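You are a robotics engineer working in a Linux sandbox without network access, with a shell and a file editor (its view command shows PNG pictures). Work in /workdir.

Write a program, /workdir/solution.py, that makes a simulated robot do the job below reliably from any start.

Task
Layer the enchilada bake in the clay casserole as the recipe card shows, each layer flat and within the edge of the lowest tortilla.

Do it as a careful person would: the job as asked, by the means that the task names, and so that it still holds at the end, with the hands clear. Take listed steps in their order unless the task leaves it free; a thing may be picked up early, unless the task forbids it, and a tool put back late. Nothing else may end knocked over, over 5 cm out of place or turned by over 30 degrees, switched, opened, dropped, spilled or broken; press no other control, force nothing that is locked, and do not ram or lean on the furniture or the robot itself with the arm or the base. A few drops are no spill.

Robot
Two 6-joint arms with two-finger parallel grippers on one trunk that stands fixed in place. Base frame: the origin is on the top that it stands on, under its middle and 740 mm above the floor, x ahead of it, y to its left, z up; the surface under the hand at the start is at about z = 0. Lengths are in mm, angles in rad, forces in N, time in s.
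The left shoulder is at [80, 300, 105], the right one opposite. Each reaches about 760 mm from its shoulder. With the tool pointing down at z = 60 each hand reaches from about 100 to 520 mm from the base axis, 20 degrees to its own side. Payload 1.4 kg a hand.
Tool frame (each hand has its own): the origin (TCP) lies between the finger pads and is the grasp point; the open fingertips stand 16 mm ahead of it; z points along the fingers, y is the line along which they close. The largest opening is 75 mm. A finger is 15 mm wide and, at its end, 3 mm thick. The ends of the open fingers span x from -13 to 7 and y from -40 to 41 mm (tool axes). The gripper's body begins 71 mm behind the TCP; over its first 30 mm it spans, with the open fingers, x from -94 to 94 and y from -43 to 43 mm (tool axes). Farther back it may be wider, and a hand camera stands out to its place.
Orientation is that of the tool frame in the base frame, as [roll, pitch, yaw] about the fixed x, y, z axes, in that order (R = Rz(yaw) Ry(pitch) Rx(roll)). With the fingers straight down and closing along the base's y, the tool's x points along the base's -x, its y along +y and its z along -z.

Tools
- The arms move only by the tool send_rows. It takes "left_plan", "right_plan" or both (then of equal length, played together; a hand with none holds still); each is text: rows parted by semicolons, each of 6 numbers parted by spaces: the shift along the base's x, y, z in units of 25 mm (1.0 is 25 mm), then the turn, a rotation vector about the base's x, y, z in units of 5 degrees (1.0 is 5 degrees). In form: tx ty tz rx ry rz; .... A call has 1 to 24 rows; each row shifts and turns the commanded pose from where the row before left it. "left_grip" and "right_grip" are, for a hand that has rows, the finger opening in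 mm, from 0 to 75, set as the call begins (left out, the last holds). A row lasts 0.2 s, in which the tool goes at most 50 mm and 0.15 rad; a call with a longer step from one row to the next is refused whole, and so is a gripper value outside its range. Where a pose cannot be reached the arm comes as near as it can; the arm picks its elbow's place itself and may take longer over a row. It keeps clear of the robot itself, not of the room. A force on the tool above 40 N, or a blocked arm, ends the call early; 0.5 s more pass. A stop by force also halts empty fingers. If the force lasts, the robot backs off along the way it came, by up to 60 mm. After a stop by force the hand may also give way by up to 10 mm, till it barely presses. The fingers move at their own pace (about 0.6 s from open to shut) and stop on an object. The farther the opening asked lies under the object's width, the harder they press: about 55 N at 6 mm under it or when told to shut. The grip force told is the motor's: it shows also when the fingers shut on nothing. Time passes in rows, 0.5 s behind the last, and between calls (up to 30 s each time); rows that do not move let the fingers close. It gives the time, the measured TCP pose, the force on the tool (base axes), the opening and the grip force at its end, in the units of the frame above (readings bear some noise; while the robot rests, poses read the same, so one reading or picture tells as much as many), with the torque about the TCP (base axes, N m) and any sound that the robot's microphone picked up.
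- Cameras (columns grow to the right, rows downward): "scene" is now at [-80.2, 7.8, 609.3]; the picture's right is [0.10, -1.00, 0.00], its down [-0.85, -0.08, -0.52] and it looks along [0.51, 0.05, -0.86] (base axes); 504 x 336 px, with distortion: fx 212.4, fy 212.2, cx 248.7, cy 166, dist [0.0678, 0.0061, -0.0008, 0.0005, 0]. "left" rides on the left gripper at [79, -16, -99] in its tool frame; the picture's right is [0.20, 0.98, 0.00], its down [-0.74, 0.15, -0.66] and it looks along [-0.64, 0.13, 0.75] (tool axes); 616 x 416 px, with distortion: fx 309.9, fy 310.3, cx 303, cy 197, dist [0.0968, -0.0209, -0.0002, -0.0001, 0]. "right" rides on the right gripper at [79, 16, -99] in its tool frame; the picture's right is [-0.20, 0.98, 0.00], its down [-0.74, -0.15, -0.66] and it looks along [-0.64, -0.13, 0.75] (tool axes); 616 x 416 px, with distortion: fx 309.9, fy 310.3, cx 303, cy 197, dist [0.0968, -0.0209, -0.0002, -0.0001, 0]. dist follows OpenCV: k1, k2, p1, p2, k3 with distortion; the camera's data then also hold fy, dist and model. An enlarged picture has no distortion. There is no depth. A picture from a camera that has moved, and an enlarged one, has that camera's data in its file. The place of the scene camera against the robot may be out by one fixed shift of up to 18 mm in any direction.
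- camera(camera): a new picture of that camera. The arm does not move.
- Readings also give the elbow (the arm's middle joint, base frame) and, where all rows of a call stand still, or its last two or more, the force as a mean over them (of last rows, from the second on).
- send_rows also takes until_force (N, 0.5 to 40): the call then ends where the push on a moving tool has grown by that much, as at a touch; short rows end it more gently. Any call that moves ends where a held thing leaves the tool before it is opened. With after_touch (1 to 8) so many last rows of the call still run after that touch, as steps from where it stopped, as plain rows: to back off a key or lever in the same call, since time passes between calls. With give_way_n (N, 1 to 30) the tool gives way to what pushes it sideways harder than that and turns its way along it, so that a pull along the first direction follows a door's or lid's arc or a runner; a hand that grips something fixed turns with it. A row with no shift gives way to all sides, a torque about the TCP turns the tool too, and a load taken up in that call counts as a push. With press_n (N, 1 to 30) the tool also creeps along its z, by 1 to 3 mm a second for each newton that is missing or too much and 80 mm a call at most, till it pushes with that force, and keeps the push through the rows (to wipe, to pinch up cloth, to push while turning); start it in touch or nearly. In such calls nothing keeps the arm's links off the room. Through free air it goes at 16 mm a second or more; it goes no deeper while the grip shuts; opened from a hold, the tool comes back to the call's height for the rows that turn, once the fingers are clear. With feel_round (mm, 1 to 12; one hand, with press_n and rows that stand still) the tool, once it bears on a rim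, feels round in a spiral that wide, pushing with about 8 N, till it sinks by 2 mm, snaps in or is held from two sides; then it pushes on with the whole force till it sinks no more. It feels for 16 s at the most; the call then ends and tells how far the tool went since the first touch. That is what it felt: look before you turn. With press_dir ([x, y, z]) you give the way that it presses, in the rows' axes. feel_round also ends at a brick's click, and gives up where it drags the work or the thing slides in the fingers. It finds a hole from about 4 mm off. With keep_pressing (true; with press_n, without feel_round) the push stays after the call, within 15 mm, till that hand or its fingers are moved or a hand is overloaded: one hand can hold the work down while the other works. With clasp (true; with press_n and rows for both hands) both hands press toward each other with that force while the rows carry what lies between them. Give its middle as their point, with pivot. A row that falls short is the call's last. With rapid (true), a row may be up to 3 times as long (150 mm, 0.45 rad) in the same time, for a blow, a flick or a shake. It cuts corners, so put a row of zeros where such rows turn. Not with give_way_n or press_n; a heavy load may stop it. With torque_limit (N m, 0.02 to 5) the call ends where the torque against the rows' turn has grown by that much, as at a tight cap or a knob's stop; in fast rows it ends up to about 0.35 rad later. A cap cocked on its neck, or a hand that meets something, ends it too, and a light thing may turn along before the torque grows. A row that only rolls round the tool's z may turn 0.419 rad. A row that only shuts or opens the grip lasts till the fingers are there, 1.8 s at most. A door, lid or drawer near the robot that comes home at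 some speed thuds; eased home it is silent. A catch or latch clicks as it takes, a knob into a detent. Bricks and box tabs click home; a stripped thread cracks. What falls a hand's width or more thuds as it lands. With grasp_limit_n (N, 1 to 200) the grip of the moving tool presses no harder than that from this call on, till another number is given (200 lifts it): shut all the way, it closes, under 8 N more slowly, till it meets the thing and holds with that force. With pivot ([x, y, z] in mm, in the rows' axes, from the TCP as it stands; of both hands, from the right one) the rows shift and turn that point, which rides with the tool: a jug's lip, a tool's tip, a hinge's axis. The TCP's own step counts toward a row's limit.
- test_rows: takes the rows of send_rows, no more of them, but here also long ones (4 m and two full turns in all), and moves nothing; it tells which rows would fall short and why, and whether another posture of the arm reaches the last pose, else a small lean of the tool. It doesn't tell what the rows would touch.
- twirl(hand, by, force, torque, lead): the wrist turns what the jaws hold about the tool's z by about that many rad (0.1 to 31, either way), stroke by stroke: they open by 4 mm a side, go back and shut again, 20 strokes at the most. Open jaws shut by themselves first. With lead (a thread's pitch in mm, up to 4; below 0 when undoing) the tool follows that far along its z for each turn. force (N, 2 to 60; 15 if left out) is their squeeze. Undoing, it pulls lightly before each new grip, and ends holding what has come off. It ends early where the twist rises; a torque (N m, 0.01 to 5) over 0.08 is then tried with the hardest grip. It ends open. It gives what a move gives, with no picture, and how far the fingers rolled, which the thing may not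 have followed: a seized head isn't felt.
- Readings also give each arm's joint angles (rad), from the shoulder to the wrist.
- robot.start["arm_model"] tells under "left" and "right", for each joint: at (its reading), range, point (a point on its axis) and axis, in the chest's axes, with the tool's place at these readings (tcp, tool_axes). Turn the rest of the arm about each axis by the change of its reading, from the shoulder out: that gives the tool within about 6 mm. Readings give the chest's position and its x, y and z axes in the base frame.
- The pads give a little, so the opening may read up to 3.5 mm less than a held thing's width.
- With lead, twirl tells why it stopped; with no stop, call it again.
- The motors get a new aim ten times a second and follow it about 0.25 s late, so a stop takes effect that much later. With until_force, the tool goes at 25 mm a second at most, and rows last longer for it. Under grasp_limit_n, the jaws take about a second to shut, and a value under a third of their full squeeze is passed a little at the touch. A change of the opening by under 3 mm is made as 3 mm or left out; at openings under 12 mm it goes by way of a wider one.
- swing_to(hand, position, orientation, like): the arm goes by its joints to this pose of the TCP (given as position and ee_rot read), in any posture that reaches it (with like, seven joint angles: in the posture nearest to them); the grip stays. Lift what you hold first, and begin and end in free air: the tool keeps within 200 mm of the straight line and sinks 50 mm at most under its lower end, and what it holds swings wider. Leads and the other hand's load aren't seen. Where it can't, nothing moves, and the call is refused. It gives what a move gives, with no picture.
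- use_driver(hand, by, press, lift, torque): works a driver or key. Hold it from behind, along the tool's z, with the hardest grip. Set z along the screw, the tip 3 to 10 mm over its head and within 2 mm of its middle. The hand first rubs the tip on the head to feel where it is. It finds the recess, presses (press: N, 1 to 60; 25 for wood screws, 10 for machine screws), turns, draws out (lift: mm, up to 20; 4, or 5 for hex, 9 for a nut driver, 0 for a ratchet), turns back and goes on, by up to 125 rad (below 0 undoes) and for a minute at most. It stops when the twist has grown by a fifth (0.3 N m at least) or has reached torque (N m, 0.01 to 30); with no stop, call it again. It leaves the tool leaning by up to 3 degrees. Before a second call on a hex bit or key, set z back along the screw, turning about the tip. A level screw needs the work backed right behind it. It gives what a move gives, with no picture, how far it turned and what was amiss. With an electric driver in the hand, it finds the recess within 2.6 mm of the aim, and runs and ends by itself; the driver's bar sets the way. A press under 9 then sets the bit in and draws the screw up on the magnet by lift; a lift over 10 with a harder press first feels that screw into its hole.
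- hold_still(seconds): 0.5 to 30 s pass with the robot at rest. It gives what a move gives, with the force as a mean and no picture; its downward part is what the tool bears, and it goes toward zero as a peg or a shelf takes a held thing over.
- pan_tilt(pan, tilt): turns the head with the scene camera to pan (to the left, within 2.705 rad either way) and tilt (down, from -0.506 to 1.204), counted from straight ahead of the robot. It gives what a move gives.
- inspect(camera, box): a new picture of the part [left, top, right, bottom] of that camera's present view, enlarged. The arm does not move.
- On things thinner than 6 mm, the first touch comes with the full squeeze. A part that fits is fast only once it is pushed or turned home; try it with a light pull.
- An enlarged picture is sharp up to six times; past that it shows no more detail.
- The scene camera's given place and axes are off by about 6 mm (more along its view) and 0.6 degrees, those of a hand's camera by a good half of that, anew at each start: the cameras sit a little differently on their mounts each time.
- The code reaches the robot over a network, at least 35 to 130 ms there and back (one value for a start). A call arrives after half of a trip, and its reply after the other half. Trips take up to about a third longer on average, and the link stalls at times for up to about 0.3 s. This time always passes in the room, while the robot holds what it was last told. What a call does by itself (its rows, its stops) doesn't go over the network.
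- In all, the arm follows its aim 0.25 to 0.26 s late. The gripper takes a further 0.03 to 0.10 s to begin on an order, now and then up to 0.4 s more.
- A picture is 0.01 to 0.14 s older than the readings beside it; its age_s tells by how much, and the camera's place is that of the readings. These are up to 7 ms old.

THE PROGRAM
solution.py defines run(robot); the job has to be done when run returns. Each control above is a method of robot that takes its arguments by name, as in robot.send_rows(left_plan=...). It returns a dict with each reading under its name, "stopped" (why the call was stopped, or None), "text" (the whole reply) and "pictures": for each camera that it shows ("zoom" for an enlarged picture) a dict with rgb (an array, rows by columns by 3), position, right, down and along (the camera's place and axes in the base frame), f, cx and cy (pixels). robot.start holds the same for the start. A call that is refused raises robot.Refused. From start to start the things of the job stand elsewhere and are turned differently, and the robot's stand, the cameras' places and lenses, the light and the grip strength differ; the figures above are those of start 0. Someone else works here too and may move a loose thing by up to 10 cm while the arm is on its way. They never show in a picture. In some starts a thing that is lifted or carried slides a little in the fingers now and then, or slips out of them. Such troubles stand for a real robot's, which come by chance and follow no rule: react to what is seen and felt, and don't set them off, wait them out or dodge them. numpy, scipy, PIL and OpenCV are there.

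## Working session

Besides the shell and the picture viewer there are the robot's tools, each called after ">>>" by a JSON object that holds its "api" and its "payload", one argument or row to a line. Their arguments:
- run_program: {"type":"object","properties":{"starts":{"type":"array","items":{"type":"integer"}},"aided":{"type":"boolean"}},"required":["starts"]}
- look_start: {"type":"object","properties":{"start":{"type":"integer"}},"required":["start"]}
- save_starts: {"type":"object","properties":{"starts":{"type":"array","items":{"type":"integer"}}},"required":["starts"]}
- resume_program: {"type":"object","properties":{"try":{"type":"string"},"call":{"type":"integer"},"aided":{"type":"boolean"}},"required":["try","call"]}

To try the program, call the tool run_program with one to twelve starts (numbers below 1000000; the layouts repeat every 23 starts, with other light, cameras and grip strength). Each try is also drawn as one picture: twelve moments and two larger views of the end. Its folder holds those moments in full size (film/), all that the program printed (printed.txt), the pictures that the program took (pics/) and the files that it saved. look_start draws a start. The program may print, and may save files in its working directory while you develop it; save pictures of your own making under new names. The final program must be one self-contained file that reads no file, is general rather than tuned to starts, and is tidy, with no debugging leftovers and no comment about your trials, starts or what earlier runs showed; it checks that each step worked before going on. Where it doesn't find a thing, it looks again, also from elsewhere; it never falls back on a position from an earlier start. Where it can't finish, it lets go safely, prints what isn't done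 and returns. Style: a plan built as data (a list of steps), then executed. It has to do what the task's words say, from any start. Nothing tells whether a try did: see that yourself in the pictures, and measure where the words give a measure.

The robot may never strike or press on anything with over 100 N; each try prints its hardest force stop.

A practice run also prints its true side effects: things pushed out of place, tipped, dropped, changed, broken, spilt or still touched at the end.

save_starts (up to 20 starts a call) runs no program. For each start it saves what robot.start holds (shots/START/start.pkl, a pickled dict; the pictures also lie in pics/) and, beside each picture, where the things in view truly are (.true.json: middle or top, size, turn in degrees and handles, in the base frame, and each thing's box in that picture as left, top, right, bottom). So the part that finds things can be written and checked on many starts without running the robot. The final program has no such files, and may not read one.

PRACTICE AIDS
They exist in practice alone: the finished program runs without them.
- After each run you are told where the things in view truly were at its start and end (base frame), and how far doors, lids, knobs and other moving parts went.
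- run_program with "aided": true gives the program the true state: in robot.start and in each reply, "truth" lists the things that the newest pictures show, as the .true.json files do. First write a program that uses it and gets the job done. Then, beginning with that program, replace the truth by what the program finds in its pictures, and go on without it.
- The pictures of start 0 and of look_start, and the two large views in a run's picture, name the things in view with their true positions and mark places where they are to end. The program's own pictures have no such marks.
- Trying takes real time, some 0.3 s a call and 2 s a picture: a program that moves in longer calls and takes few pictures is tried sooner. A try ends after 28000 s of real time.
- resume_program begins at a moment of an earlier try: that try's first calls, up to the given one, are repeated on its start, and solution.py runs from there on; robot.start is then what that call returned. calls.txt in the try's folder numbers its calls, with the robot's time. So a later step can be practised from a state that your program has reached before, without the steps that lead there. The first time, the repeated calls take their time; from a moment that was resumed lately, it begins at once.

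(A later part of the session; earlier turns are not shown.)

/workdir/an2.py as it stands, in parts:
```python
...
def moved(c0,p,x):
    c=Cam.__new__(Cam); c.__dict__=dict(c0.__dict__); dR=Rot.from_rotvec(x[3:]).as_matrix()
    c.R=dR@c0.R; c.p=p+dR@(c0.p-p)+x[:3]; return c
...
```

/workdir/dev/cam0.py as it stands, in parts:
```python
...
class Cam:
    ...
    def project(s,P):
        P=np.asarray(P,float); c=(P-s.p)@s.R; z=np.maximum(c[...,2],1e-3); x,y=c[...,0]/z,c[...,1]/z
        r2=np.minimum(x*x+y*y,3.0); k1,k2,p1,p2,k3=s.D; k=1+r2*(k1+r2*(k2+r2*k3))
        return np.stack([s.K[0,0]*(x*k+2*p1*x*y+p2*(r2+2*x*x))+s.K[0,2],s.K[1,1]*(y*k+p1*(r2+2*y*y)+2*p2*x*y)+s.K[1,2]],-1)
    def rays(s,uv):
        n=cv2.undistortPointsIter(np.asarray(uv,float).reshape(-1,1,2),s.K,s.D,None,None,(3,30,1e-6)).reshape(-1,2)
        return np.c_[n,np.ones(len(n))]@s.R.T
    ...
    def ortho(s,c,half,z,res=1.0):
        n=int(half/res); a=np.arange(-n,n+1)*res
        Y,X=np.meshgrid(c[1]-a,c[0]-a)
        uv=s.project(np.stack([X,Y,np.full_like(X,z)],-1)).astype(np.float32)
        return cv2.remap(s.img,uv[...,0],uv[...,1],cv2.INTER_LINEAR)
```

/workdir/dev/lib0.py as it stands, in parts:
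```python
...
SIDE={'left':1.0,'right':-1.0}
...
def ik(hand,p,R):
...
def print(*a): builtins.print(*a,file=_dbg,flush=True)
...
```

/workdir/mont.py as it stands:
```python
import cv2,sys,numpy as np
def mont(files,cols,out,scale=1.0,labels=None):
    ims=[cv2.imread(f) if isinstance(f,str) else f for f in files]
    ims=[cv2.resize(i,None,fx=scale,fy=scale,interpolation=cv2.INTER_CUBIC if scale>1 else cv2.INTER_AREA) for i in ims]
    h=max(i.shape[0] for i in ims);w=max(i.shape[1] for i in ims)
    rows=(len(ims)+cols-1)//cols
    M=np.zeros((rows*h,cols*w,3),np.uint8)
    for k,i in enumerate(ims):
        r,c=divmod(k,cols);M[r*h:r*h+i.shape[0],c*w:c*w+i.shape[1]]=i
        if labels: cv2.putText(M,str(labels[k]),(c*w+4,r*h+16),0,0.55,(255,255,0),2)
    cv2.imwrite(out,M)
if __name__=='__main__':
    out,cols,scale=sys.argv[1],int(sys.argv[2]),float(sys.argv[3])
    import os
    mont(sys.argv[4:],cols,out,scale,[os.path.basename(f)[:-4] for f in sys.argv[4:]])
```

View /workdir/tmp/m.png

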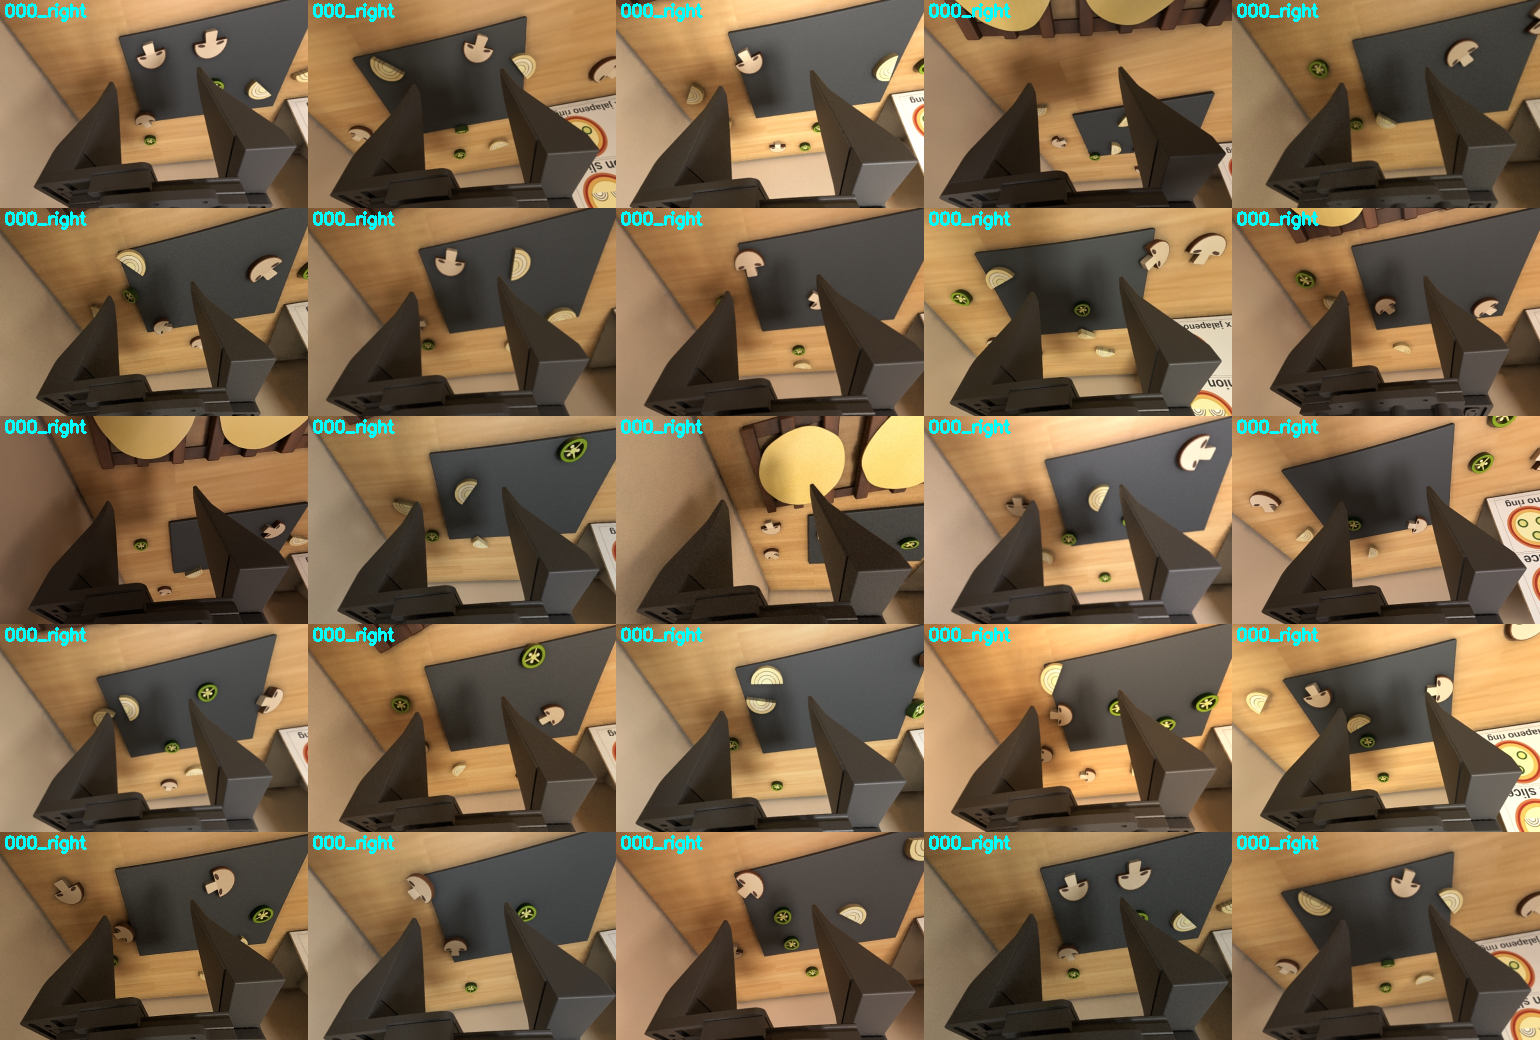

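```bash
cd /workdir && cat > an4.py <<'E'
from an2 import *
for s in range(0,40,1):
    st=pickle.load(open(f'shots/{s}/start.pkl','rb')); o=[]
    for h in SIDE:
        c=Cam(st['pictures'][h]);p=np.array(st[h+'_position']);R=Rot.from_euler('xyz',st[h+'_ee_rot']).as_matrix()
        o+=[R.T@(c.p-p),np.round(R.T@c.R[:,2],2).tolist(),c.K[0,0],c.K[0,2],c.K[1,2],c.img.shape[:2]]
    if s<14 or s in(23,31): print(s,*o)
for s in (0,5,19,31):
    L=pickle.load(open(f'runs/007_start{s}/log.pkl','rb'))
    for h in SIDE:
        D=[]
        for e in L:
            if e['cam']!=h: continue
            p=np.array(e['read'][h+'_position']);R=Rot.from_euler('xyz',e['read'][h+'_ee_rot']).as_matrix()
            D.append((ik(h,p,R)-ik(h,*e['cmd'][h]))*1000)
        D=np.array(D); print(s,h,'min',D.min(0),'max',D.max(0))
        if s==5 and h=='left': print(D.T)
E
python3 an4.py
```

```text
0 [  78.4  -18.  -100. ] [-0.64, 0.13, 0.75] 309.9 303.0 197.0 (416, 616) [ 79.1  15.4 -98. ] [-0.64, -0.13, 0.76] 309.9 303.0 197.0 (416, 616)
1 [  80.7  -17.6 -100.1] [-0.64, 0.13, 0.75] 309.9 303.0 197.0 (416, 616) [ 79.6  16.2 -97.9] [-0.64, -0.13, 0.75] 309.9 303.0 197.0 (416, 616)
2 [ 80.4 -17.4 -99.8] [-0.64, 0.13, 0.75] 309.9 303.0 197.0 (416, 616) [ 79.6  16.5 -97.6] [-0.64, -0.14, 0.75] 309.9 303.0 197.0 (416, 616)
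3 [  77.5  -15.2 -100. ] [-0.64, 0.13, 0.75] 309.9 303.0 197.0 (416, 616) [ 78.4  16.5 -97.8] [-0.64, -0.13, 0.75] 309.9 303.0 197.0 (416, 616)
4 [  80.7  -15.6 -100.2] [-0.64, 0.13, 0.75] 309.9 303.0 197.0 (416, 616) [ 79.6  17.  -98. ] [-0.64, -0.13, 0.75] 309.9 303.0 197.0 (416, 616)
5 [  80.2  -17.  -100. ] [-0.64, 0.14, 0.75] 309.9 303.0 197.0 (416, 616) [ 78.7  16.4 -97.3] [-0.64, -0.13, 0.75] 309.9 303.0 197.0 (416, 616)
6 [  80.6  -15.8 -100.2] [-0.64, 0.13, 0.76] 309.9 303.0 197.0 (416, 616) [ 79.4  17.  -98.3] [-0.64, -0.13, 0.75] 309.9 303.0 197.0 (416, 616)
7 [ 79.3 -18.4 -99.7] [-0.64, 0.13, 0.75] 309.9 303.0 197.0 (416, 616) [ 79.8  15.8 -97.9] [-0.64, -0.13, 0.75] 309.9 303.0 197.0 (416, 616)
8 [  79.9  -14.3 -100.1] [-0.64, 0.13, 0.75] 309.9 303.0 197.0 (416, 616) [ 78.6  17.3 -97.6] [-0.64, -0.13, 0.75] 309.9 303.0 197.0 (416, 616)
9 [ 78.  -17.3 -99.7] [-0.64, 0.13, 0.75] 309.9 303.0 197.0 (416, 616) [ 78.9  15.8 -98.4] [-0.64, -0.13, 0.75] 309.9 303.0 197.0 (416, 616)
10 [ 77.1 -17.1 -99.9] [-0.64, 0.13, 0.75] 309.9 303.0 197.0 (416, 616) [ 78.6  15.7 -98.1] [-0.64, -0.13, 0.75] 309.9 303.0 197.0 (416, 616)
11 [  79.8  -14.5 -100.1] [-0.64, 0.13, 0.75] 309.9 303.0 197.0 (416, 616) [ 78.7  17.1 -98.2] [-0.64, -0.13, 0.75] 309.9 303.0 197.0 (416, 616)
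12 [  81.2  -16.3 -100. ] [-0.64, 0.13, 0.75] 309.9 303.0 197.0 (416, 616) [ 79.5  16.8 -98.1] [-0.64, -0.13, 0.75] 309.9 303.0 197.0 (416, 616)
13 [ 78.7 -15.2 -99.8] [-0.64, 0.13, 0.76] 309.9 303.0 197.0 (416, 616) [ 78.5  16.7 -98.6] [-0.64, -0.13, 0.76] 309.9 303.0 197.0 (416, 616)
23 [ 78.2 -18.3 -99.8] [-0.64, 0.14, 0.75] 309.9 303.0 197.0 (416, 616) [ 79.1  15.8 -97.9] [-0.64, -0.13, 0.75] 309.9 303.0 197.0 (416, 616)
31 [ 79.9 -15.4 -99.9] [-0.64, 0.13, 0.75] 309.9 303.0 197.0 (416, 616) [ 79.1  16.9 -98.1] [-0.64, -0.13, 0.75] 309.9 303.0 197.0 (416, 616)
0 left min [ -5.2 -15.5 -12.4 -13.3 -12.  -14.5] max [ 6.1 12.7 21.9 13.5 13.4 16. ]
0 right min [-10.2 -33.4 -19.8 -31.8  -7.  -11.5] max [11.6 20.2 43.3  9.1 25.1 16.6]
5 left min [ -8.1 -13.  -11.7 -11.3  -8.3 -10.7] max [ 5.1 13.8 22.3  9.5 11.7 10.1]
[[ -1.   -1.9   0.3  -2.7   0.8  -8.1   1.6  -2.2   5.1   2.2   1.6  -2.   -5.    5.1  -0.6  -3.9]
 [  5.2 -10.3   7.1  -5.1 -13.   -7.9  13.8   5.   -8.6  -7.3   9.8  -6.3   6.3  -3.2 -12.7   6.8]
 [ -9.5  11.1 -11.7   8.9  12.8  -0.7  -8.7  -4.7  14.9  10.8  -9.5  12.6  -4.5   3.   22.3  -8.5]
 [  5.5   8.8  -2.   -6.    9.5   1.9   6.6  -9.6  -7.3   4.8   5.3 -11.3   5.7  -8.4  -5.2  -0.9]
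 [  4.2   7.9   4.4  -8.3  -5.4   8.1   5.1  -7.5  -0.8  11.7  -7.    7.5   7.   -0.4  -7.3  -3.2]
 [  3.8 -10.7  -0.4   7.7  -7.2   3.3  -8.1   4.8  -7.7  10.1  -8.9   9.   -8.3  10.1   4.   -5.1]]
5 right min [ -5.9 -17.1 -17.3 -11.   -8.   -9.4] max [10.  11.2 18.5 10.5 11.8 14.2]
19 left min [ -9.  -18.5 -19.5  -9.   -9.  -12.3] max [11.1 19.4 19.2 17.  10.4 12.1]
19 right min [-10.5 -14.7 -15.1  -9.2  -9.4 -13.1] max [ 7.2 14.9 15.5 16.  11.1 12.3]
31 left min [ -6.9 -19.5 -10.4 -10.1 -13.6  -9.8] max [11.7 11.2 23.1  8.8 10.7  9.4]
31 right min [ -8.4 -13.  -21.9 -15.3  -8.1 -12.8] max [17.6 21.5 18.2 18.2  8.6 12.5]
```

```bash
cd /workdir && cat > an5.py <<'E'
from an2 import *
ims=[]
for h in SIDE:
  for s in (0,1,8,9,10,14):
    st=pickle.load(open(f'shots/{s}/start.pkl','rb'))
    c=Cam(st['pictures'][h]);p=np.array(st[h+'_position']);R=Rot.from_euler('xyz',st[h+'_ee_rot']).as_matrix()
    im=(255*(c.img/255.)**0.6).astype(np.uint8).copy()
    for y in(-37.5,37.5):
        for P in ([-10,y,16],[3,y,16],[0,y,0],[5,y,-58]):
            u=c.project(p+R@P); cv2.circle(im,tuple(int(v) for v in u),2,(0,255,0),-1)
    cv2.putText(im,f"{s} {h} {st[h+'_gripper_width']}",(5,20),0,0.7,(0,255,255),2)
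    ims.append(im)
M=np.vstack([np.hstack(ims[i:i+3]) for i in range(0,12,3)])
cv2.imwrite('tmp/m.png',cv2.resize(M[...,::-1],None,fx=.8,fy=.8,interpolation=cv2.INTER_AREA))
E
python3 an5.py
```

```text
(no output)
```

View /workdir/tmp/m.png

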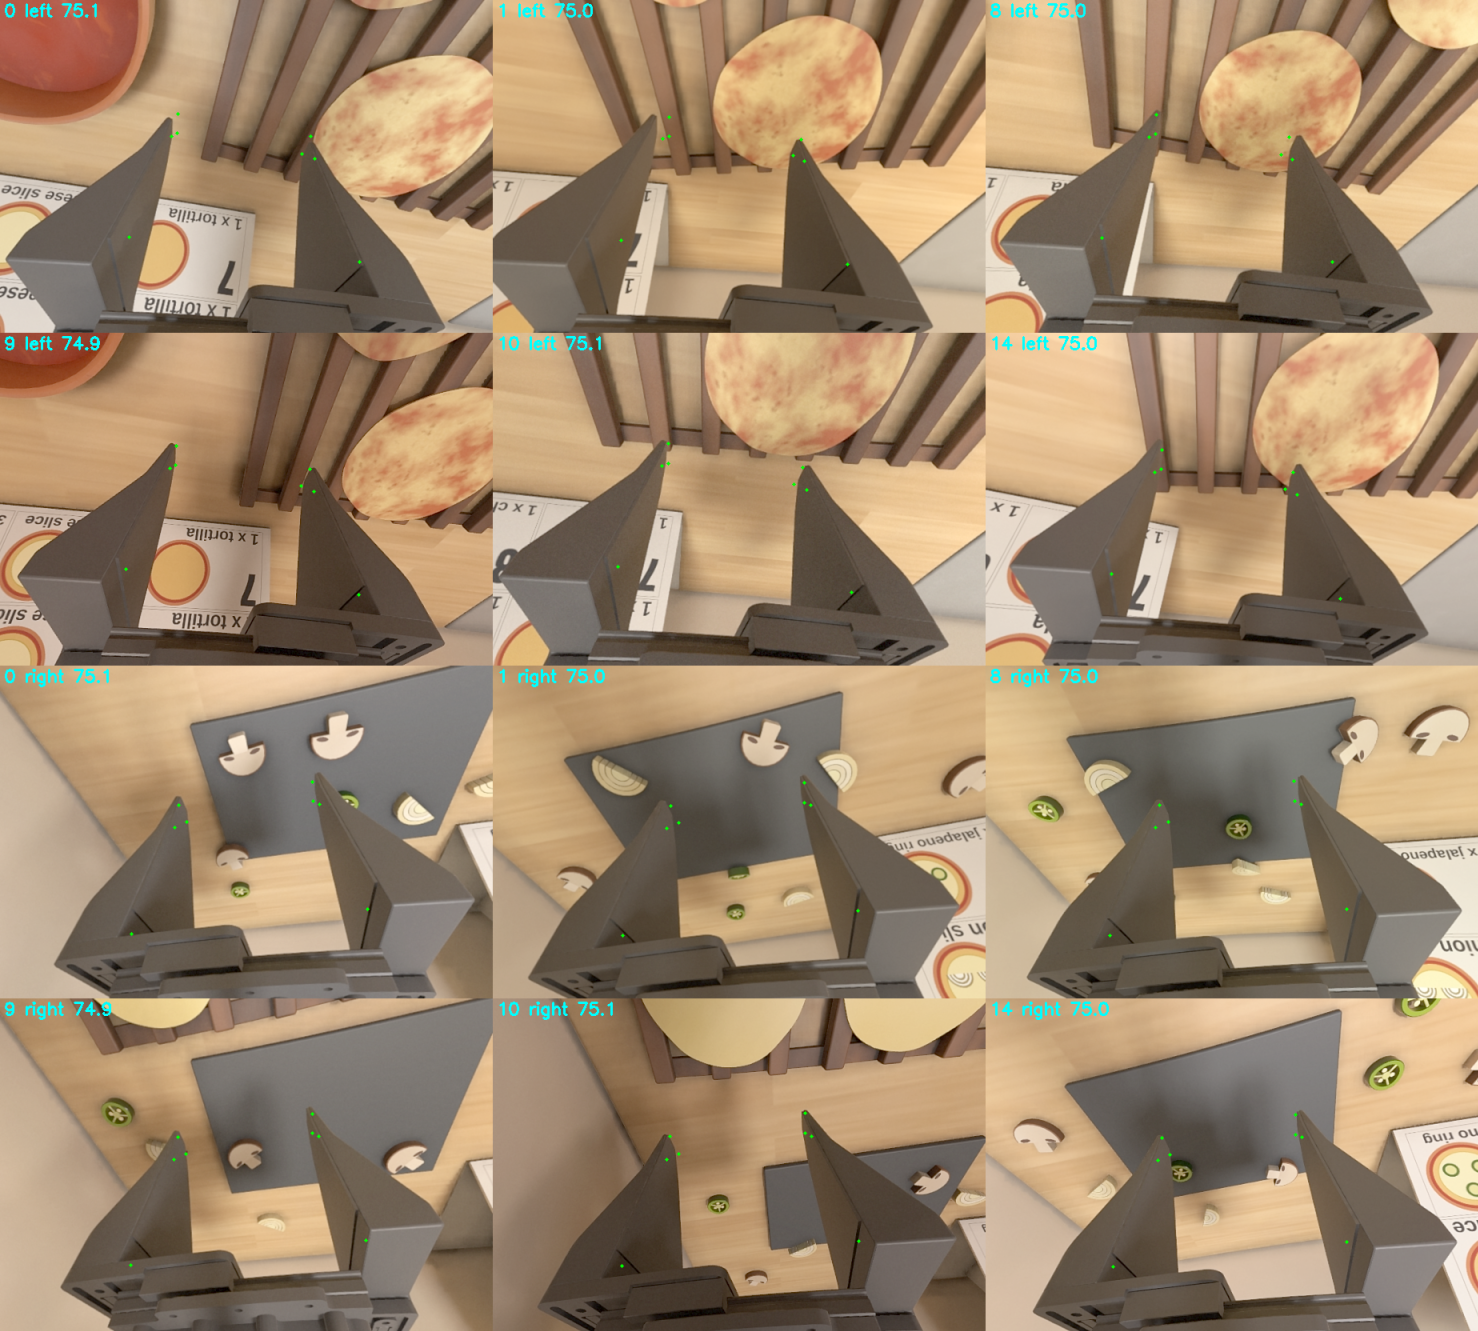

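```bash
cd /workdir && python3 mont.py tmp/m.png 3 0.85 runs/007_start19/pics/002_left.png runs/007_start19/pics/036_left.png $(ls runs/007_start5/pics/*right.png | sed -n '2p;4p;10p') $(ls runs/007_start19/pics/*zoom.png | head -4)
```

```text
(no output)
```

View /workdir/tmp/m.png

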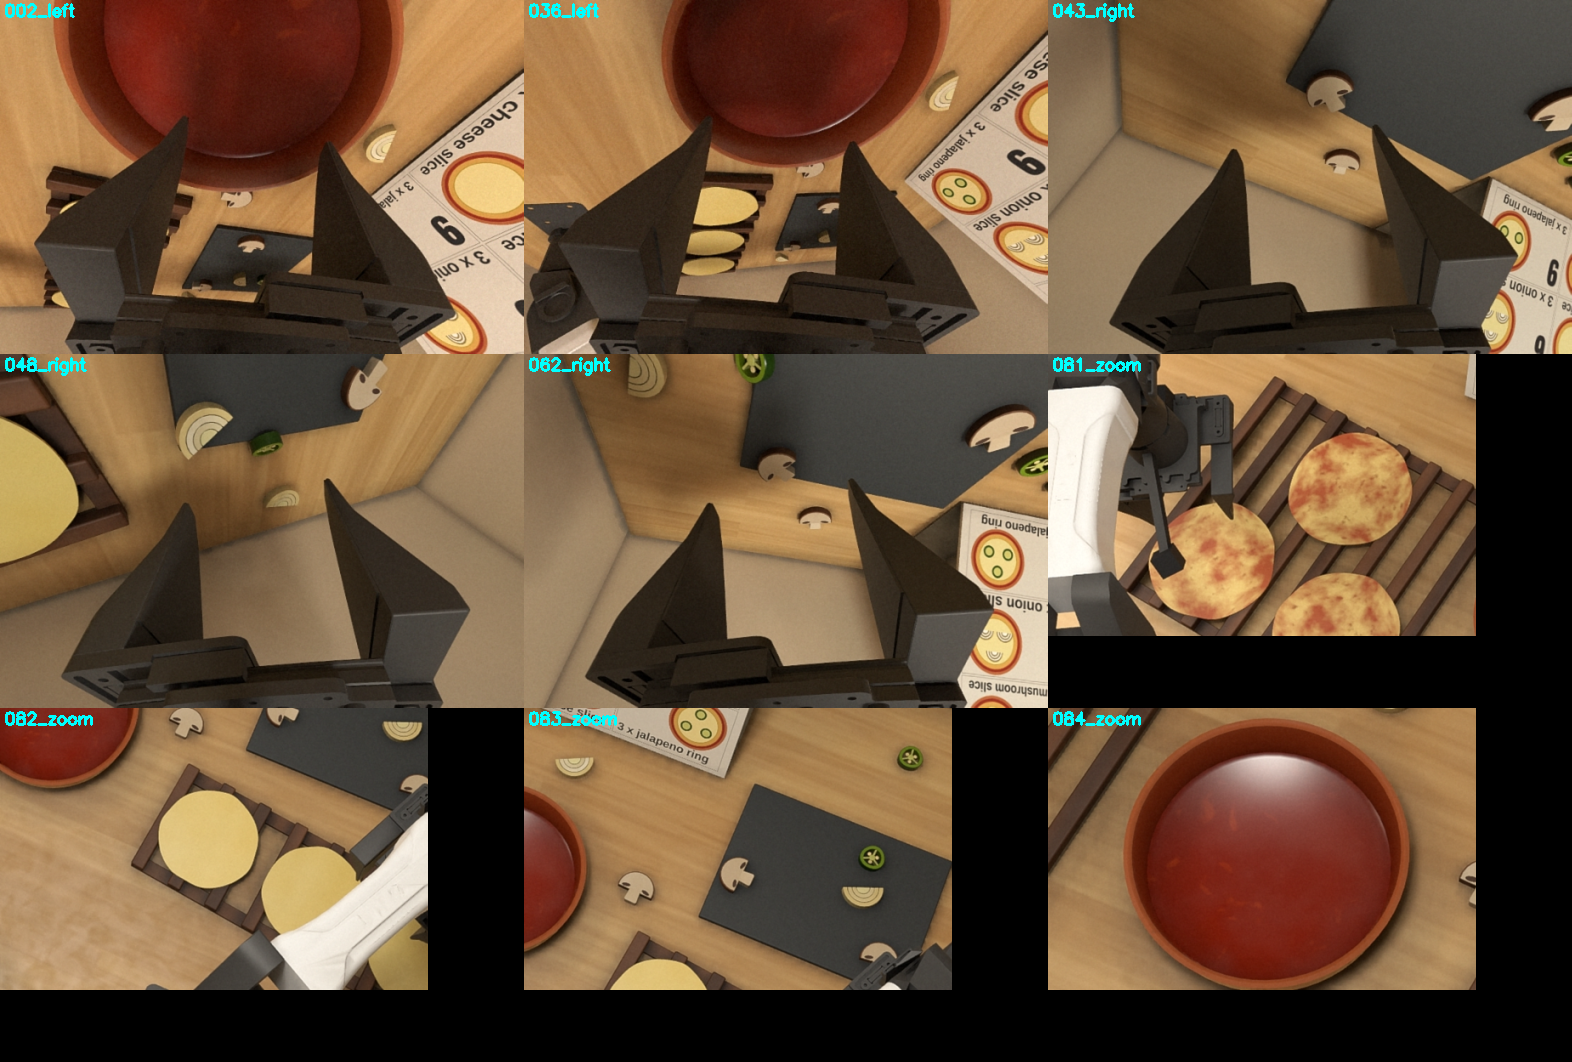

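```bash
cd /workdir && cat > an6.py <<'E'
from an2 import *
import glob,json
ims=[]
for s in (19,31,5,0):
    L=pickle.load(open(f'runs/007_start{s}/log.pkl','rb'))
    Z=[e for e in L if e['cam']=='zoom']
    print(s,Z[0]['pic']['position'],[z['pic']['f'] for z in Z])
    for e in Z:
        c=Cam(e['pic'])
        for t in e['truth']:
            if 'tort' in t['name'] or 'cheese' in t['name']:
                R=69 if 'tort' in t['name'] else 56
                cen=np.array(t['centre']);uv=c.project(cen+R*1.15*circ)
                if uv.min()<0 or (uv.max(0)>c.img.shape[1::-1]).any(): continue
                for it in range(4):
                    rr=np.arange(R-(14 if it==0 else 5),R+(14 if it==0 else 5),0.1)
                    S=c.project(cen+rr[None,:,None]*circ[:,None]); g=cv2.GaussianBlur(c.img[...,:2].astype(np.float32).sum(2),(0,0),1)
                    d=-np.gradient(mc(g,S.transpose(2,0,1)[::-1],order=1),axis=1); r=rr[d.argmax(1)]
                    F=np.fft.rfft(r)/N*2; cen=cen+[F[1].real,-F[1].imag,0]
                oc=np.array(t['own_corners'][0])-t['centre']; ph=np.arctan2(oc[1],oc[0])
                print(s,t['name'][:6],'r %.1f'%r.mean(),'amp',abs(F[2:10]),'ph',np.round(np.degrees(np.angle(F[2:8]*np.exp(1j*np.arange(2,8)*ph)))), cen-t['centre'])
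            elif 'rack' in t['name'] or 'card' in t['name'] or 'board' in t['name']: print(t)
    if s in (19,31):
        for e,k in ((Z[1],'chee'),):
            c=Cam(e['pic']); t=max([t for t in e['truth'] if k in t['name']],key=lambda t:t['centre'][1])
            im=c.ortho(np.array(t['centre'])-[0,40,0],130,18,1/3); ims.append(im)
cv2.imwrite('tmp/m.png',np.hstack(ims)[...,::-1])
E
python3 an6.py
```

```text
19 [ -69.4 -248.1 1412.1] [1585.1, 1474.8, 1547.5, 2433.8, 1558.1]
19 sauced r 69.2 amp [0.3 0.7 0.2 0.5 0.3 0.9 0.3 0.2] ph [ 74. -76.  16.  -3. -38. 173.] [-4.8 -3.3  0. ]
19 sauced r 69.3 amp [0.1 1.  0.  0.  0.1 0.5 0.  0. ] ph [  -3.  -28.  -25.   18. -175.  -93.] [-3.7 -4.4  0. ]
19 cheese r 56.5 amp [0.  0.6 0.  0.  0.  0.6 0.  0. ] ph [-122. -131. -150.  -16.  -66.   48.] [-5.3 -5.4  0. ]
19 cheese r 55.7 amp [1.2 0.4 0.3 0.4 0.8 0.2 0.3 0.2] ph [ -27.  -33.   72.  150. -123.   34.] [-5.5 -3.9  0. ]
31 [-306.5  645.8 1143. ] [1292.1, 1568.4, 1677.3, 2380.4, 1522.2]
31 sauced r 69.0 amp [0.  0.9 0.1 0.1 0.2 0.7 0.2 0.2] ph [  19. -135. -178.   80.  -24.   41.] [-4.3 -3.7  0. ]
31 sauced r 68.8 amp [0.4 0.6 0.7 0.5 0.3 0.4 0.4 0.4] ph [   8.  -60.  118.  153. -160.  146.] [-3.3 -4.2  0. ]
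31 sauced r 68.5 amp [0.4 1.1 1.4 0.9 0.6 0.4 1.5 0.7] ph [ 73. -26. 132. -89.  40. -43.] [-3.6 -3.   0. ]
31 cheese r 55.9 amp [0.1 0.7 0.  0.  0.1 0.6 0.1 0.1] ph [-124. -151.   22.   83.  -49.   57.] [-6.6 -3.2  0. ]
31 cheese r 56.2 amp [0.2 0.8 0.1 0.2 0.2 0.5 0.1 0.1] ph [ 108.  -84.  -84. -137.   35.  174.] [-6.6 -2.3  0. ]
31 cheese r 56.3 amp [0.4 0.9 0.2 0.1 0.1 0.4 0.2 0.1] ph [164. -31.   5. -22. 128. -93.] [-7.4 -2.4  0. ]
5 [  97.9   68.  1115.2] [1170.8, 1136.5, 1191.5, 1832.1, 1156.8]
5 sauced r 69.1 amp [0.2 1.  0.2 0.3 1.3 0.6 0.2 1. ] ph [-153.   99.   51.   41.   19.  -91.] [-1.9  4.7  0. ]
5 sauced r 68.6 amp [1.1 0.7 0.2 0.2 0.4 0.6 0.4 0.3] ph [-60. -47.  86. -49. 156. -40.] [3.2 4.2 0. ]
{'name': 'square slatted rack', 'centre': [317.0, 438.0, 9.0], 'size': [320.0, 300.0, 18.0], 'yaw': -97.0, 'tilt': 0, 'foot_top_z': [0.0, 18.0]}
5 cheese r 56.2 amp [0.1 0.6 0.  0.1 0.  0.5 0.1 0. ] ph [ -46. -140.   27.  147.  -39.   43.] [2.5 4.1 0. ]
5 cheese r 56.3 amp [0.1 0.8 0.1 0.1 0.1 0.5 0.1 0.1] ph [  17.  -84.   84.  141. -170.  156.] [3.2 4.3 0. ]
5 cheese r 56.4 amp [0.1 0.9 0.1 0.1 0.1 0.4 0.  0.1] ph [  92.  -30. -156.  -47.   44. -100.] [3.  3.4 0. ]
{'name': 'square slatted rack', 'centre': [317.0, 438.0, 9.0], 'size': [320.0, 300.0, 18.0], 'yaw': -97.0, 'tilt': 0, 'foot_top_z': [0.0, 18.0]}
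{'name': 'square slatted rack', 'centre': [317.0, 438.0, 9.0], 'size': [320.0, 300.0, 18.0], 'yaw': -97.0, 'tilt': 0, 'foot_top_z': [0.0, 18.0]}
{'name': 'square slatted rack', 'centre': [317.0, 438.0, 9.0], 'size': [320.0, 300.0, 18.0], 'yaw': -97.0, 'tilt': 0, 'foot_top_z': [0.0, 18.0]}
0 [-80.2   7.9 609.3] [770.8, 692.8, 818.1, 1218.9, 851.9]
0 sauced r 70.1 amp [0.1 0.9 0.1 0.1 0.1 0.6 0.1 0.1] ph [-151. -127.   64.   16.   54.   42.] [12.5  2.   0. ]
0 sauced r 69.7 amp [0.7 1.6 0.6 0.4 0.4 0.4 0.3 0.4] ph [  39.  -21.  -73. -119.  176.  -82.] [14.7  0.2  0. ]
{'name': 'square slatted rack', 'centre': [339.0, 439.0, 9.0], 'size': [320.0, 300.0, 18.0], 'yaw': -95.0, 'tilt': 0, 'foot_top_z': [0.0, 18.0]}
0 cheese r 56.9 amp [0.2 0.6 0.1 0.1 0.1 0.6 0.1 0.1] ph [-100. -126.   20.  -40.   -5.   63.] [ 5.8 -4.5  0. ]
0 cheese r 56.9 amp [0.1 0.6 0.  0.1 0.1 0.5 0.1 0.1] ph [  3. -96.  54. 155. 102. 156.] [ 3.8 -5.   0. ]
{'name': 'square slatted rack', 'centre': [339.0, 439.0, 9.0], 'size': [320.0, 300.0, 18.0], 'yaw': -95.0, 'tilt': 0, 'foot_top_z': [0.0, 18.0]}
{'name': 'square slatted rack', 'centre': [339.0, 439.0, 9.0], 'size': [320.0, 300.0, 18.0], 'yaw': -95.0, 'tilt': 0, 'foot_top_z': [0.0, 18.0]}
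{'name': 'square slatted rack', 'centre': [339.0, 439.0, 9.0], 'size': [320.0, 300.0, 18.0], 'yaw': -95.0, 'tilt': 0, 'foot_top_z': [0.0, 18.0]}
```

View /workdir/tmp/m.png

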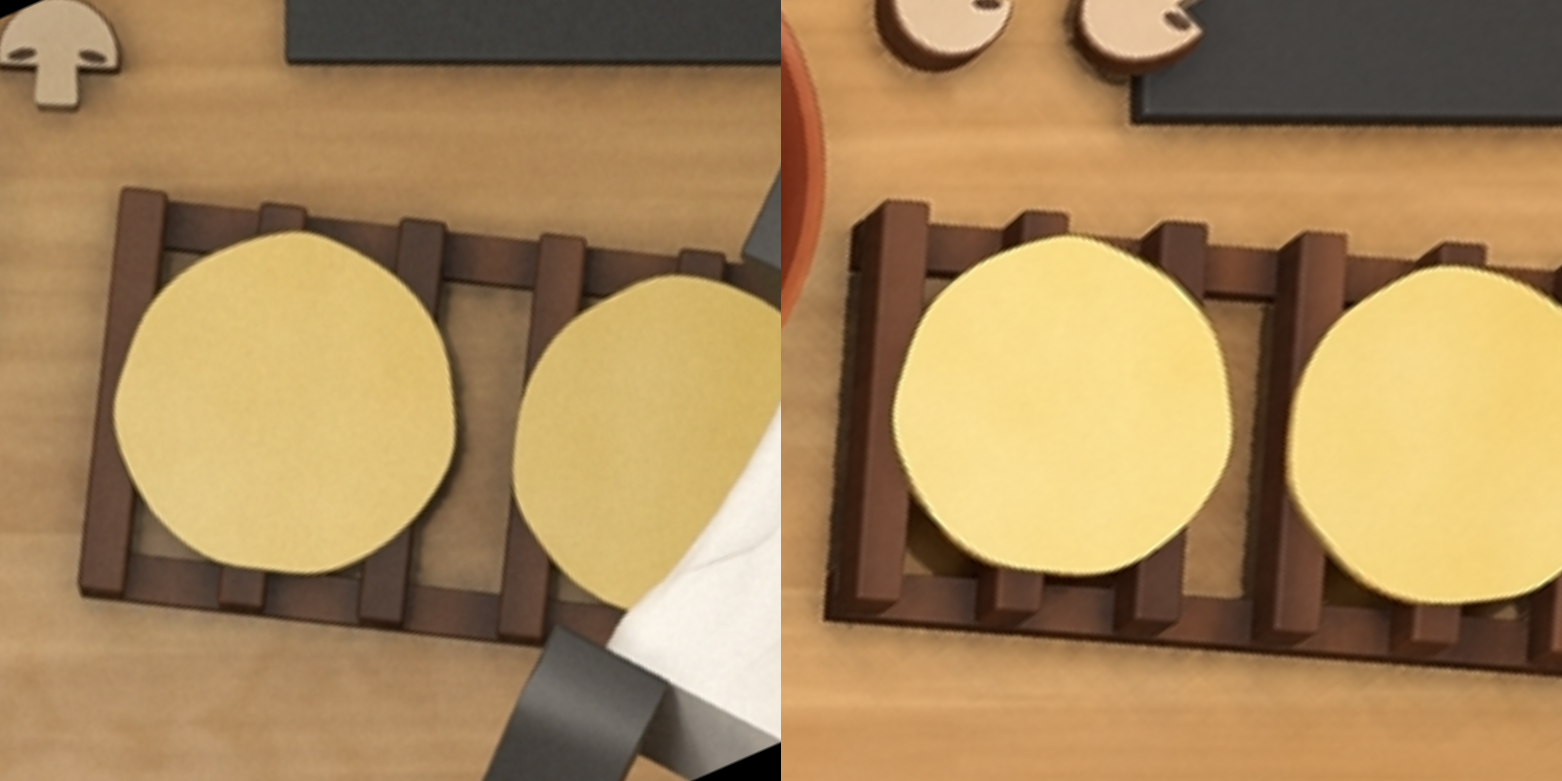

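```bash
cd /workdir && cat > an7.py <<'E'
from an2 import *
data=[]
for s in range(40):
    st=pickle.load(open(f'shots/{s}/start.pkl','rb'))
    for h in SIDE:
        c=Cam(st['pictures'][h]);p=np.array(st[h+'_position']);R=Rot.from_euler('xyz',st[h+'_ee_rot']).as_matrix()
        data.append(dict(s=s,h=h,c=c,mp=R.T@(c.p-p),mR=R.T@c.R))
for h in SIDE:
    print(h,np.round(np.mean([d['mp'] for d in data if d['h']==h],0),2).tolist(),np.round(Rot.from_matrix([d['mR'] for d in data if d['h']==h]).mean().as_rotvec(),4).tolist())
# what a later picture says
L=pickle.load(open('runs/007_start5/log.pkl','rb'))
for e in L[:3]+L[16:19]:
    h=e['cam'];c=Cam(e['pic']);p=np.array(e['read'][h+'_position']);R=Rot.from_euler('xyz',e['read'][h+'_ee_rot']).as_matrix()
    print(h,R.T@(c.p-p),np.round(Rot.from_matrix(R.T@c.R).as_rotvec(),4).tolist())
L=pickle.load(open('runs/007_start19/log.pkl','rb'))
for e in L[:2]+L[16:18]:
    h=e['cam'];c=Cam(e['pic']);p=np.array(e['read'][h+'_position']);R=Rot.from_euler('xyz',e['read'][h+'_ee_rot']).as_matrix()
    print(h,R.T@(c.p-p),np.round(Rot.from_matrix(R.T@c.R).as_rotvec(),4).tolist())
im=np.mean([e['pic']['rgb'] for e in L[:16]],0)
im=(255*(im/255)**0.6).astype(np.uint8)
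cv2.imwrite('tmp/m.png',cv2.resize(im[100:,40:580,::-1],None,fx=2.6,fy=2.6,interpolation=cv2.INTER_CUBIC))
E
python3 an7.py
```

```text
left [79.44, -16.66, -99.91] [-0.5997, -0.4878, 1.3038]
right [79.03, 16.38, -97.84] [-0.5151, -0.6325, 1.6896]
left [  79.9  -17.4 -100.3] [-0.6003, -0.4863, 1.3033]
left [ 80.3 -17.4 -99.8] [-0.601, -0.4873, 1.3027]
left [  80.3  -16.7 -100.2] [-0.6012, -0.487, 1.3032]
right [ 78.5  16.8 -97.7] [-0.5163, -0.6328, 1.6892]
right [ 78.6  16.8 -96.7] [-0.5141, -0.6285, 1.6889]
right [ 78.5  15.2 -97.3] [-0.5143, -0.6323, 1.688]
left [  78.8  -17.7 -100.2] [-0.5987, -0.489, 1.3053]
left [ 80.  -15.2 -99.6] [-0.6013, -0.4872, 1.3026]
right [ 78.7  17.  -98.2] [-0.5149, -0.631, 1.688]
right [ 79.3  17.6 -98.6] [-0.5154, -0.6315, 1.6909]
```

View /workdir/tmp/m.png

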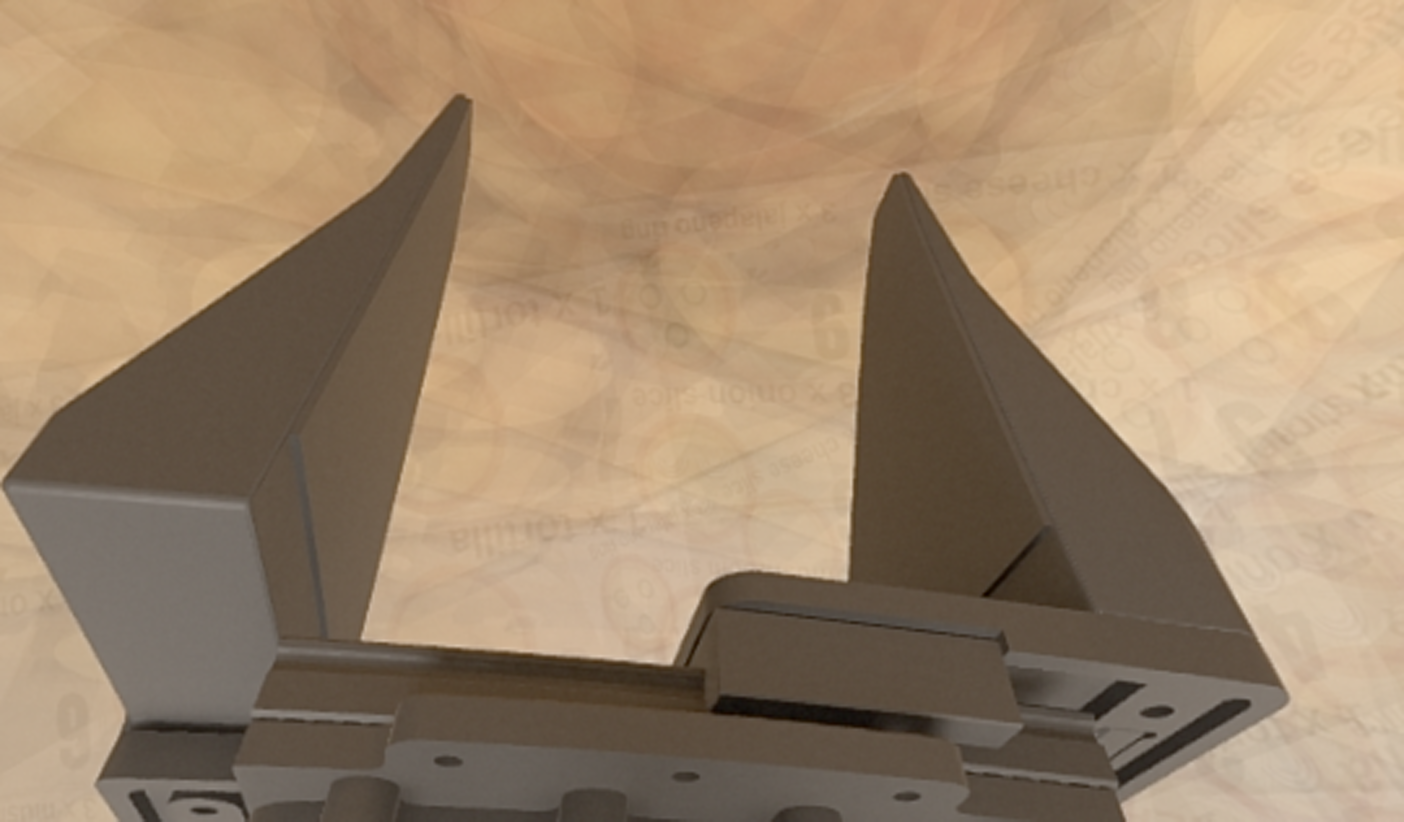

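```bash
cd /workdir && cat > an7.py <<'E'
from an2 import *
from scipy.sparse import lil_matrix
data=[]
for s in range(40):
    st=pickle.load(open(f'shots/{s}/start.pkl','rb'))
    for h in SIDE:
        c=Cam(st['pictures'][h]);R=Rot.from_euler('xyz',st[h+'_ee_rot']).as_matrix()
        c.R=R.T@c.R; c.p=np.array([79,-16*SIDE[h],-99.])
        data.append(dict(s=s,h=h,c=c,g=cv2.GaussianBlur(np.log(c.img.astype(np.float32)[...,0]+15),(0,0),0.8)))
c=[d for d in data if d['s']==19 and d['h']=='left'][0]['c']
px=lambda P:(np.array(P)+0.5)/2.6-0.5+[40,100]
def onx(P,x):
    d=c.rays(px(P)); return c.p+d*((x-c.p[0])/d[:,0])[:,None]
def onslant(P):
    d=c.rays(px(P)); n=np.array([1,0,-0.86]); t=((-10-16*.86)-c.p@n)/(d@n); return c.p+d*t[:,None]
near=np.r_[onx([(55,412),(380,186),(459,95),(471,99)],5),onx([(470,150)],-9),onslant([(440,300),(375,590)])]
far=np.r_[onslant([(851,540),(862,330)]),onx([(875,215)],-9),onx([(893,175),(908,173),(975,280),(1170,490)],5)]
print(near);print(far)
V=np.array([near,far])
def samples(V):
    P=[];T=[]
    for v in V:
        for a,b,n in zip(v,v[1:],(8,6,2,3,5,5) if v is V[0] else (5,5,3,2,6,8)):
            for t in (np.arange(n)+.5)/n: P.append(a+(b-a)*t);T.append(b-a)
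    return np.array(P),np.array(T)
def samples(V):
    P=[];T=[]
    for v,ns in zip(V,((8,6,2,3,5,5),(5,5,3,2,6,8))):
        for a,b,n in zip(v,v[1:],ns):
            for t in (np.arange(n)+.5)/n: P.append(a+(b-a)*t);T.append(b-a)
    return np.array(P),np.array(T)
def proj(d,P,x):
    m=np.array([1,SIDE[d['h']],1]); c=d['c']; return moved(c,c.p,np.r_[x[:3],x[3:]*0.01]).project(P*m)
def geo(d,V,x):
    P,T=samples(V); uv=proj(d,P,x); t=proj(d,P+T*0.01,x)-uv; n=np.c_[t[:,1],-t[:,0]]*SIDE[d['h']]; return uv,n/np.linalg.norm(n,axis=1)[:,None]
for d in data:
    g=cv2.GaussianBlur(d['g'],(0,0),2)
    def sc(x):
        uv=proj(d,P,x); return np.tanh((mc(g,(uv+3*n).T[::-1],order=1)-mc(g,(uv-3*n).T[::-1],order=1))/0.3).sum()
    P,_=samples(V); _,n=geo(d,V,np.zeros(6))
    d['x']=max((np.r_[v,0,0,0.] for v in itertools.product(np.arange(-12,12.1,2),repeat=3)),key=sc)
for it,rng in enumerate((6,4,3,2,2)):
    for d in data:
        uv,n=geo(d,V,d['x']); s=np.arange(-rng,rng+.01,0.25); S=uv[:,None]+s[None,:,None]*n[:,None]
        pr=np.gradient(mc(np.exp(d['g']),S.transpose(2,0,1)[::-1],order=1),axis=1)*4; k=pr.argmax(1)
        d['ok']=(pr.max(1)>5)&(k>0)&(k<len(s)-1); d['E']=S[np.arange(len(k)),k]; d['n']=n
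    V0=V.copy(); nv=V.size
    def f(v):
        W=v[:nv].reshape(V.shape); P,_=samples(W); X=v[nv:].reshape(-1,6)
        return np.r_[np.concatenate([((proj(d,P,x)-d['E'])*d['n']).sum(1)*d['ok'] for d,x in zip(data,X)]),(X*[.25,.25,.25,2,2,2]).ravel(),(W-V0).ravel()*0.3]
    v=np.r_[V.ravel(),np.concatenate([d['x'] for d in data])]
    m=len(P); Sp=lil_matrix((len(f(v)),len(v))); Sp[:m*80,:nv]=1
    for i in range(80): Sp[i*m:(i+1)*m,nv+6*i:nv+6*i+6]=1
    for i in range(480): Sp[m*80+i,nv+i]=1
    for i in range(nv): Sp[m*80+480+i,i]=1
    o=least_squares(f,v,jac_sparsity=Sp,loss='soft_l1',f_scale=1.5,max_nfev=25); V=o.x[:nv].reshape(V.shape)
    X=o.x[nv:].reshape(-1,6)
    V=V-(X[:,:3]*[[1,SIDE[d['h']],1] for d in data]).mean(0); mm=(X[:,:3]*[[1,SIDE[d['h']],1] for d in data]).mean(0)
    for d,x in zip(data,X): d['x']=x-np.r_[mm*[1,SIDE[d['h']],1],0,0,0]
    r=f(o.x)[:m*80]; print(it,np.median(abs(r[r!=0])),mm,X.std(0))
print(V)
for h in SIDE: print(h,np.mean([d['x'] for d in data if d['h']==h],0))
for d in data:
    if d['s'] in(0,23,5,19,31,8): print(d['s'],d['h'],d['x'],d['ok'].sum())
pickle.dump((V,[(d['s'],d['h'],d['x']) for d in data]),open('tmp/fing.pkl','wb'))
E
time python3 an7.py
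```

```text
[[  5.  -61.  -48.7]
 [  5.  -43.5  -7.8]
 [  5.  -38.3  18.8]
 [  5.  -36.3  18.2]
 [ -9.  -37.1  23.7]
 [-23.8 -36.9  -0. ]
 [-54.  -38.2 -35.1]]
[[-44.1  39.4 -23.7]
 [-20.3  38.    4.1]
 [ -9.   40.2  24.7]
 [  5.   36.9  17.8]
 [  5.   40.   19.3]
 [  5.   44.8  -7.6]
 [  5.   59.3 -41.6]]
0 0.1746340811775271 [0.1 0.  0.4] [3.2 1.8 3.5 0.3 0.3 0.2]
1 0.15871500088897472 [-0.  0.  0.] [3.1 1.8 3.5 0.3 0.2 0.2]
2 0.177062453341708 [-0.  0.  0.] [3.1 1.8 3.5 0.3 0.2 0.2]
3 0.19029810732981842 [-0.   0.   0.1] [3.1 1.8 3.5 0.3 0.2 0.2]
4 0.2000845144825728 [-0.   0.   0.1] [3.1 1.8 3.5 0.3 0.2 0.2]
[[[  5.4 -62.5 -54. ]
  [  5.6 -44.3 -11. ]
  [  5.1 -39.6  16.9]
  [  5.5 -36.7  14.8]
  [ -5.5 -36.8  15.6]
  [-17.8 -36.8   1.7]
  [-54.9 -39.6 -36. ]]

 [[-42.9  39.8 -25.9]
  [-18.4  38.1   1.1]
  [ -4.8  37.8  14.9]
  [  5.6  37.5  14.4]
  [  6.5  40.2  14.9]
  [  5.6  45.7 -11.1]
  [  5.7  60.  -45.5]]]
left [ 0.   0.2 -0.  -0.  -0.1  0. ]
right [-0.   0.2  0.  -0.   0.1  0. ]
0 left [ 1.8  0.7  3.1  0.2  0.1 -0.1] 55
0 right [-0.3 -2.4 -3.   0.5 -0.2 -0.4] 51
5 left [-1.4 -1.1  1.   0.2 -0.3  0.5] 54
5 right [ 6.4  2.1 -5.  -0.1  0.1  0. ] 51
8 left [-0.8 -0.  -0.   0.1  0.2  0.1] 50
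8 right [-0.6 -0.7  0.4  0.4 -0.  -0.2] 38
19 left [ 2.1 -0.  -5.9  0.  -0.   0.1] 50
19 right [ 0.  -0.  -3.  -0.1  0.4  0.1] 38
23 left [ 3.6 -0.4 -4.4 -0.1 -0.3 -0. ] 52
23 right [-4.  -1.6  1.  -0.1  0.1  0. ] 48
31 left [ 1.9  0.9  0.6 -0.4 -0.2  0.2] 50
31 right [-3.6  1.8  4.4 -0.3  0.3  0.1] 37
real	0m36.141s
user	0m35.464s
sys	0m0.221s
```

```bash
cd /workdir && cat > an8.py <<'E'
from an2 import *
ims=[]
for s in (19,31,5,0):
    L=pickle.load(open(f'runs/007_start{s}/log.pkl','rb'))
    e=[e for e in L if e['cam']=='zoom'][3]; c=Cam(e['pic']); cen=np.array([t for t in e['truth'] if 'cass' in t['name']][0]['centre'])*[1,1,0]+[0,0,43]
    for it in range(4):
        rr=np.arange(80,118,0.25) if it==0 else np.arange(90,99,.1)
        S=c.project(cen+rr[None,:,None]*circ[:,None]); g=cv2.GaussianBlur(c.img.astype(np.float32),(0,0),.7)
        pr=mc(g[...,0 if it else 1],S.transpose(2,0,1)[::-1],order=1); d=np.gradient(pr,axis=1); r=rr[d.argmax(1)]
        A=np.c_[np.ones(N),circ[:,:2]]; o=least_squares(lambda v:A@v-r,[np.median(r),0,0],loss='cauchy',f_scale=.5); cen=cen+[*o.x[1:],0]
        print(s,o.x)
    rr=np.arange(70,115,0.25); a=np.linspace(0,2*np.pi,1200); C=np.c_[np.cos(a),np.sin(a),0*a]
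    S=c.project(cen+rr[:,None,None]*C[None]).astype(np.float32); im=cv2.remap(c.img,S[...,0],S[...,1],1)
    for r in (80,90,100,110): im[int((r-70)*4),:20]=255
    ims.append(im)
cv2.imwrite('tmp/m.png',np.vstack(ims)[...,::-1])
E
python3 an8.py
```

```text
19 [96.8 -2.2 -2.7]
19 [94.1 -2.7 -1.9]
19 [94.1 -0.  -0. ]
19 [94.1  0.  -0. ]
31 [96.3 -3.1 -2.8]
31 [93.4 -3.1 -0.4]
31 [93.6 -0.1  0.1]
31 [93.6  0.  -0.1]
5 [94.   2.7  3.9]
5 [94.  -0.1 -0.1]
5 [94. -0. -0.]
5 [94.  0.  0.]
0 [94.6  9.  -2.8]
0 [94.8 -0.1 -0.1]
0 [94.8 -0.   0. ]
0 [94.8 -0.   0. ]
```

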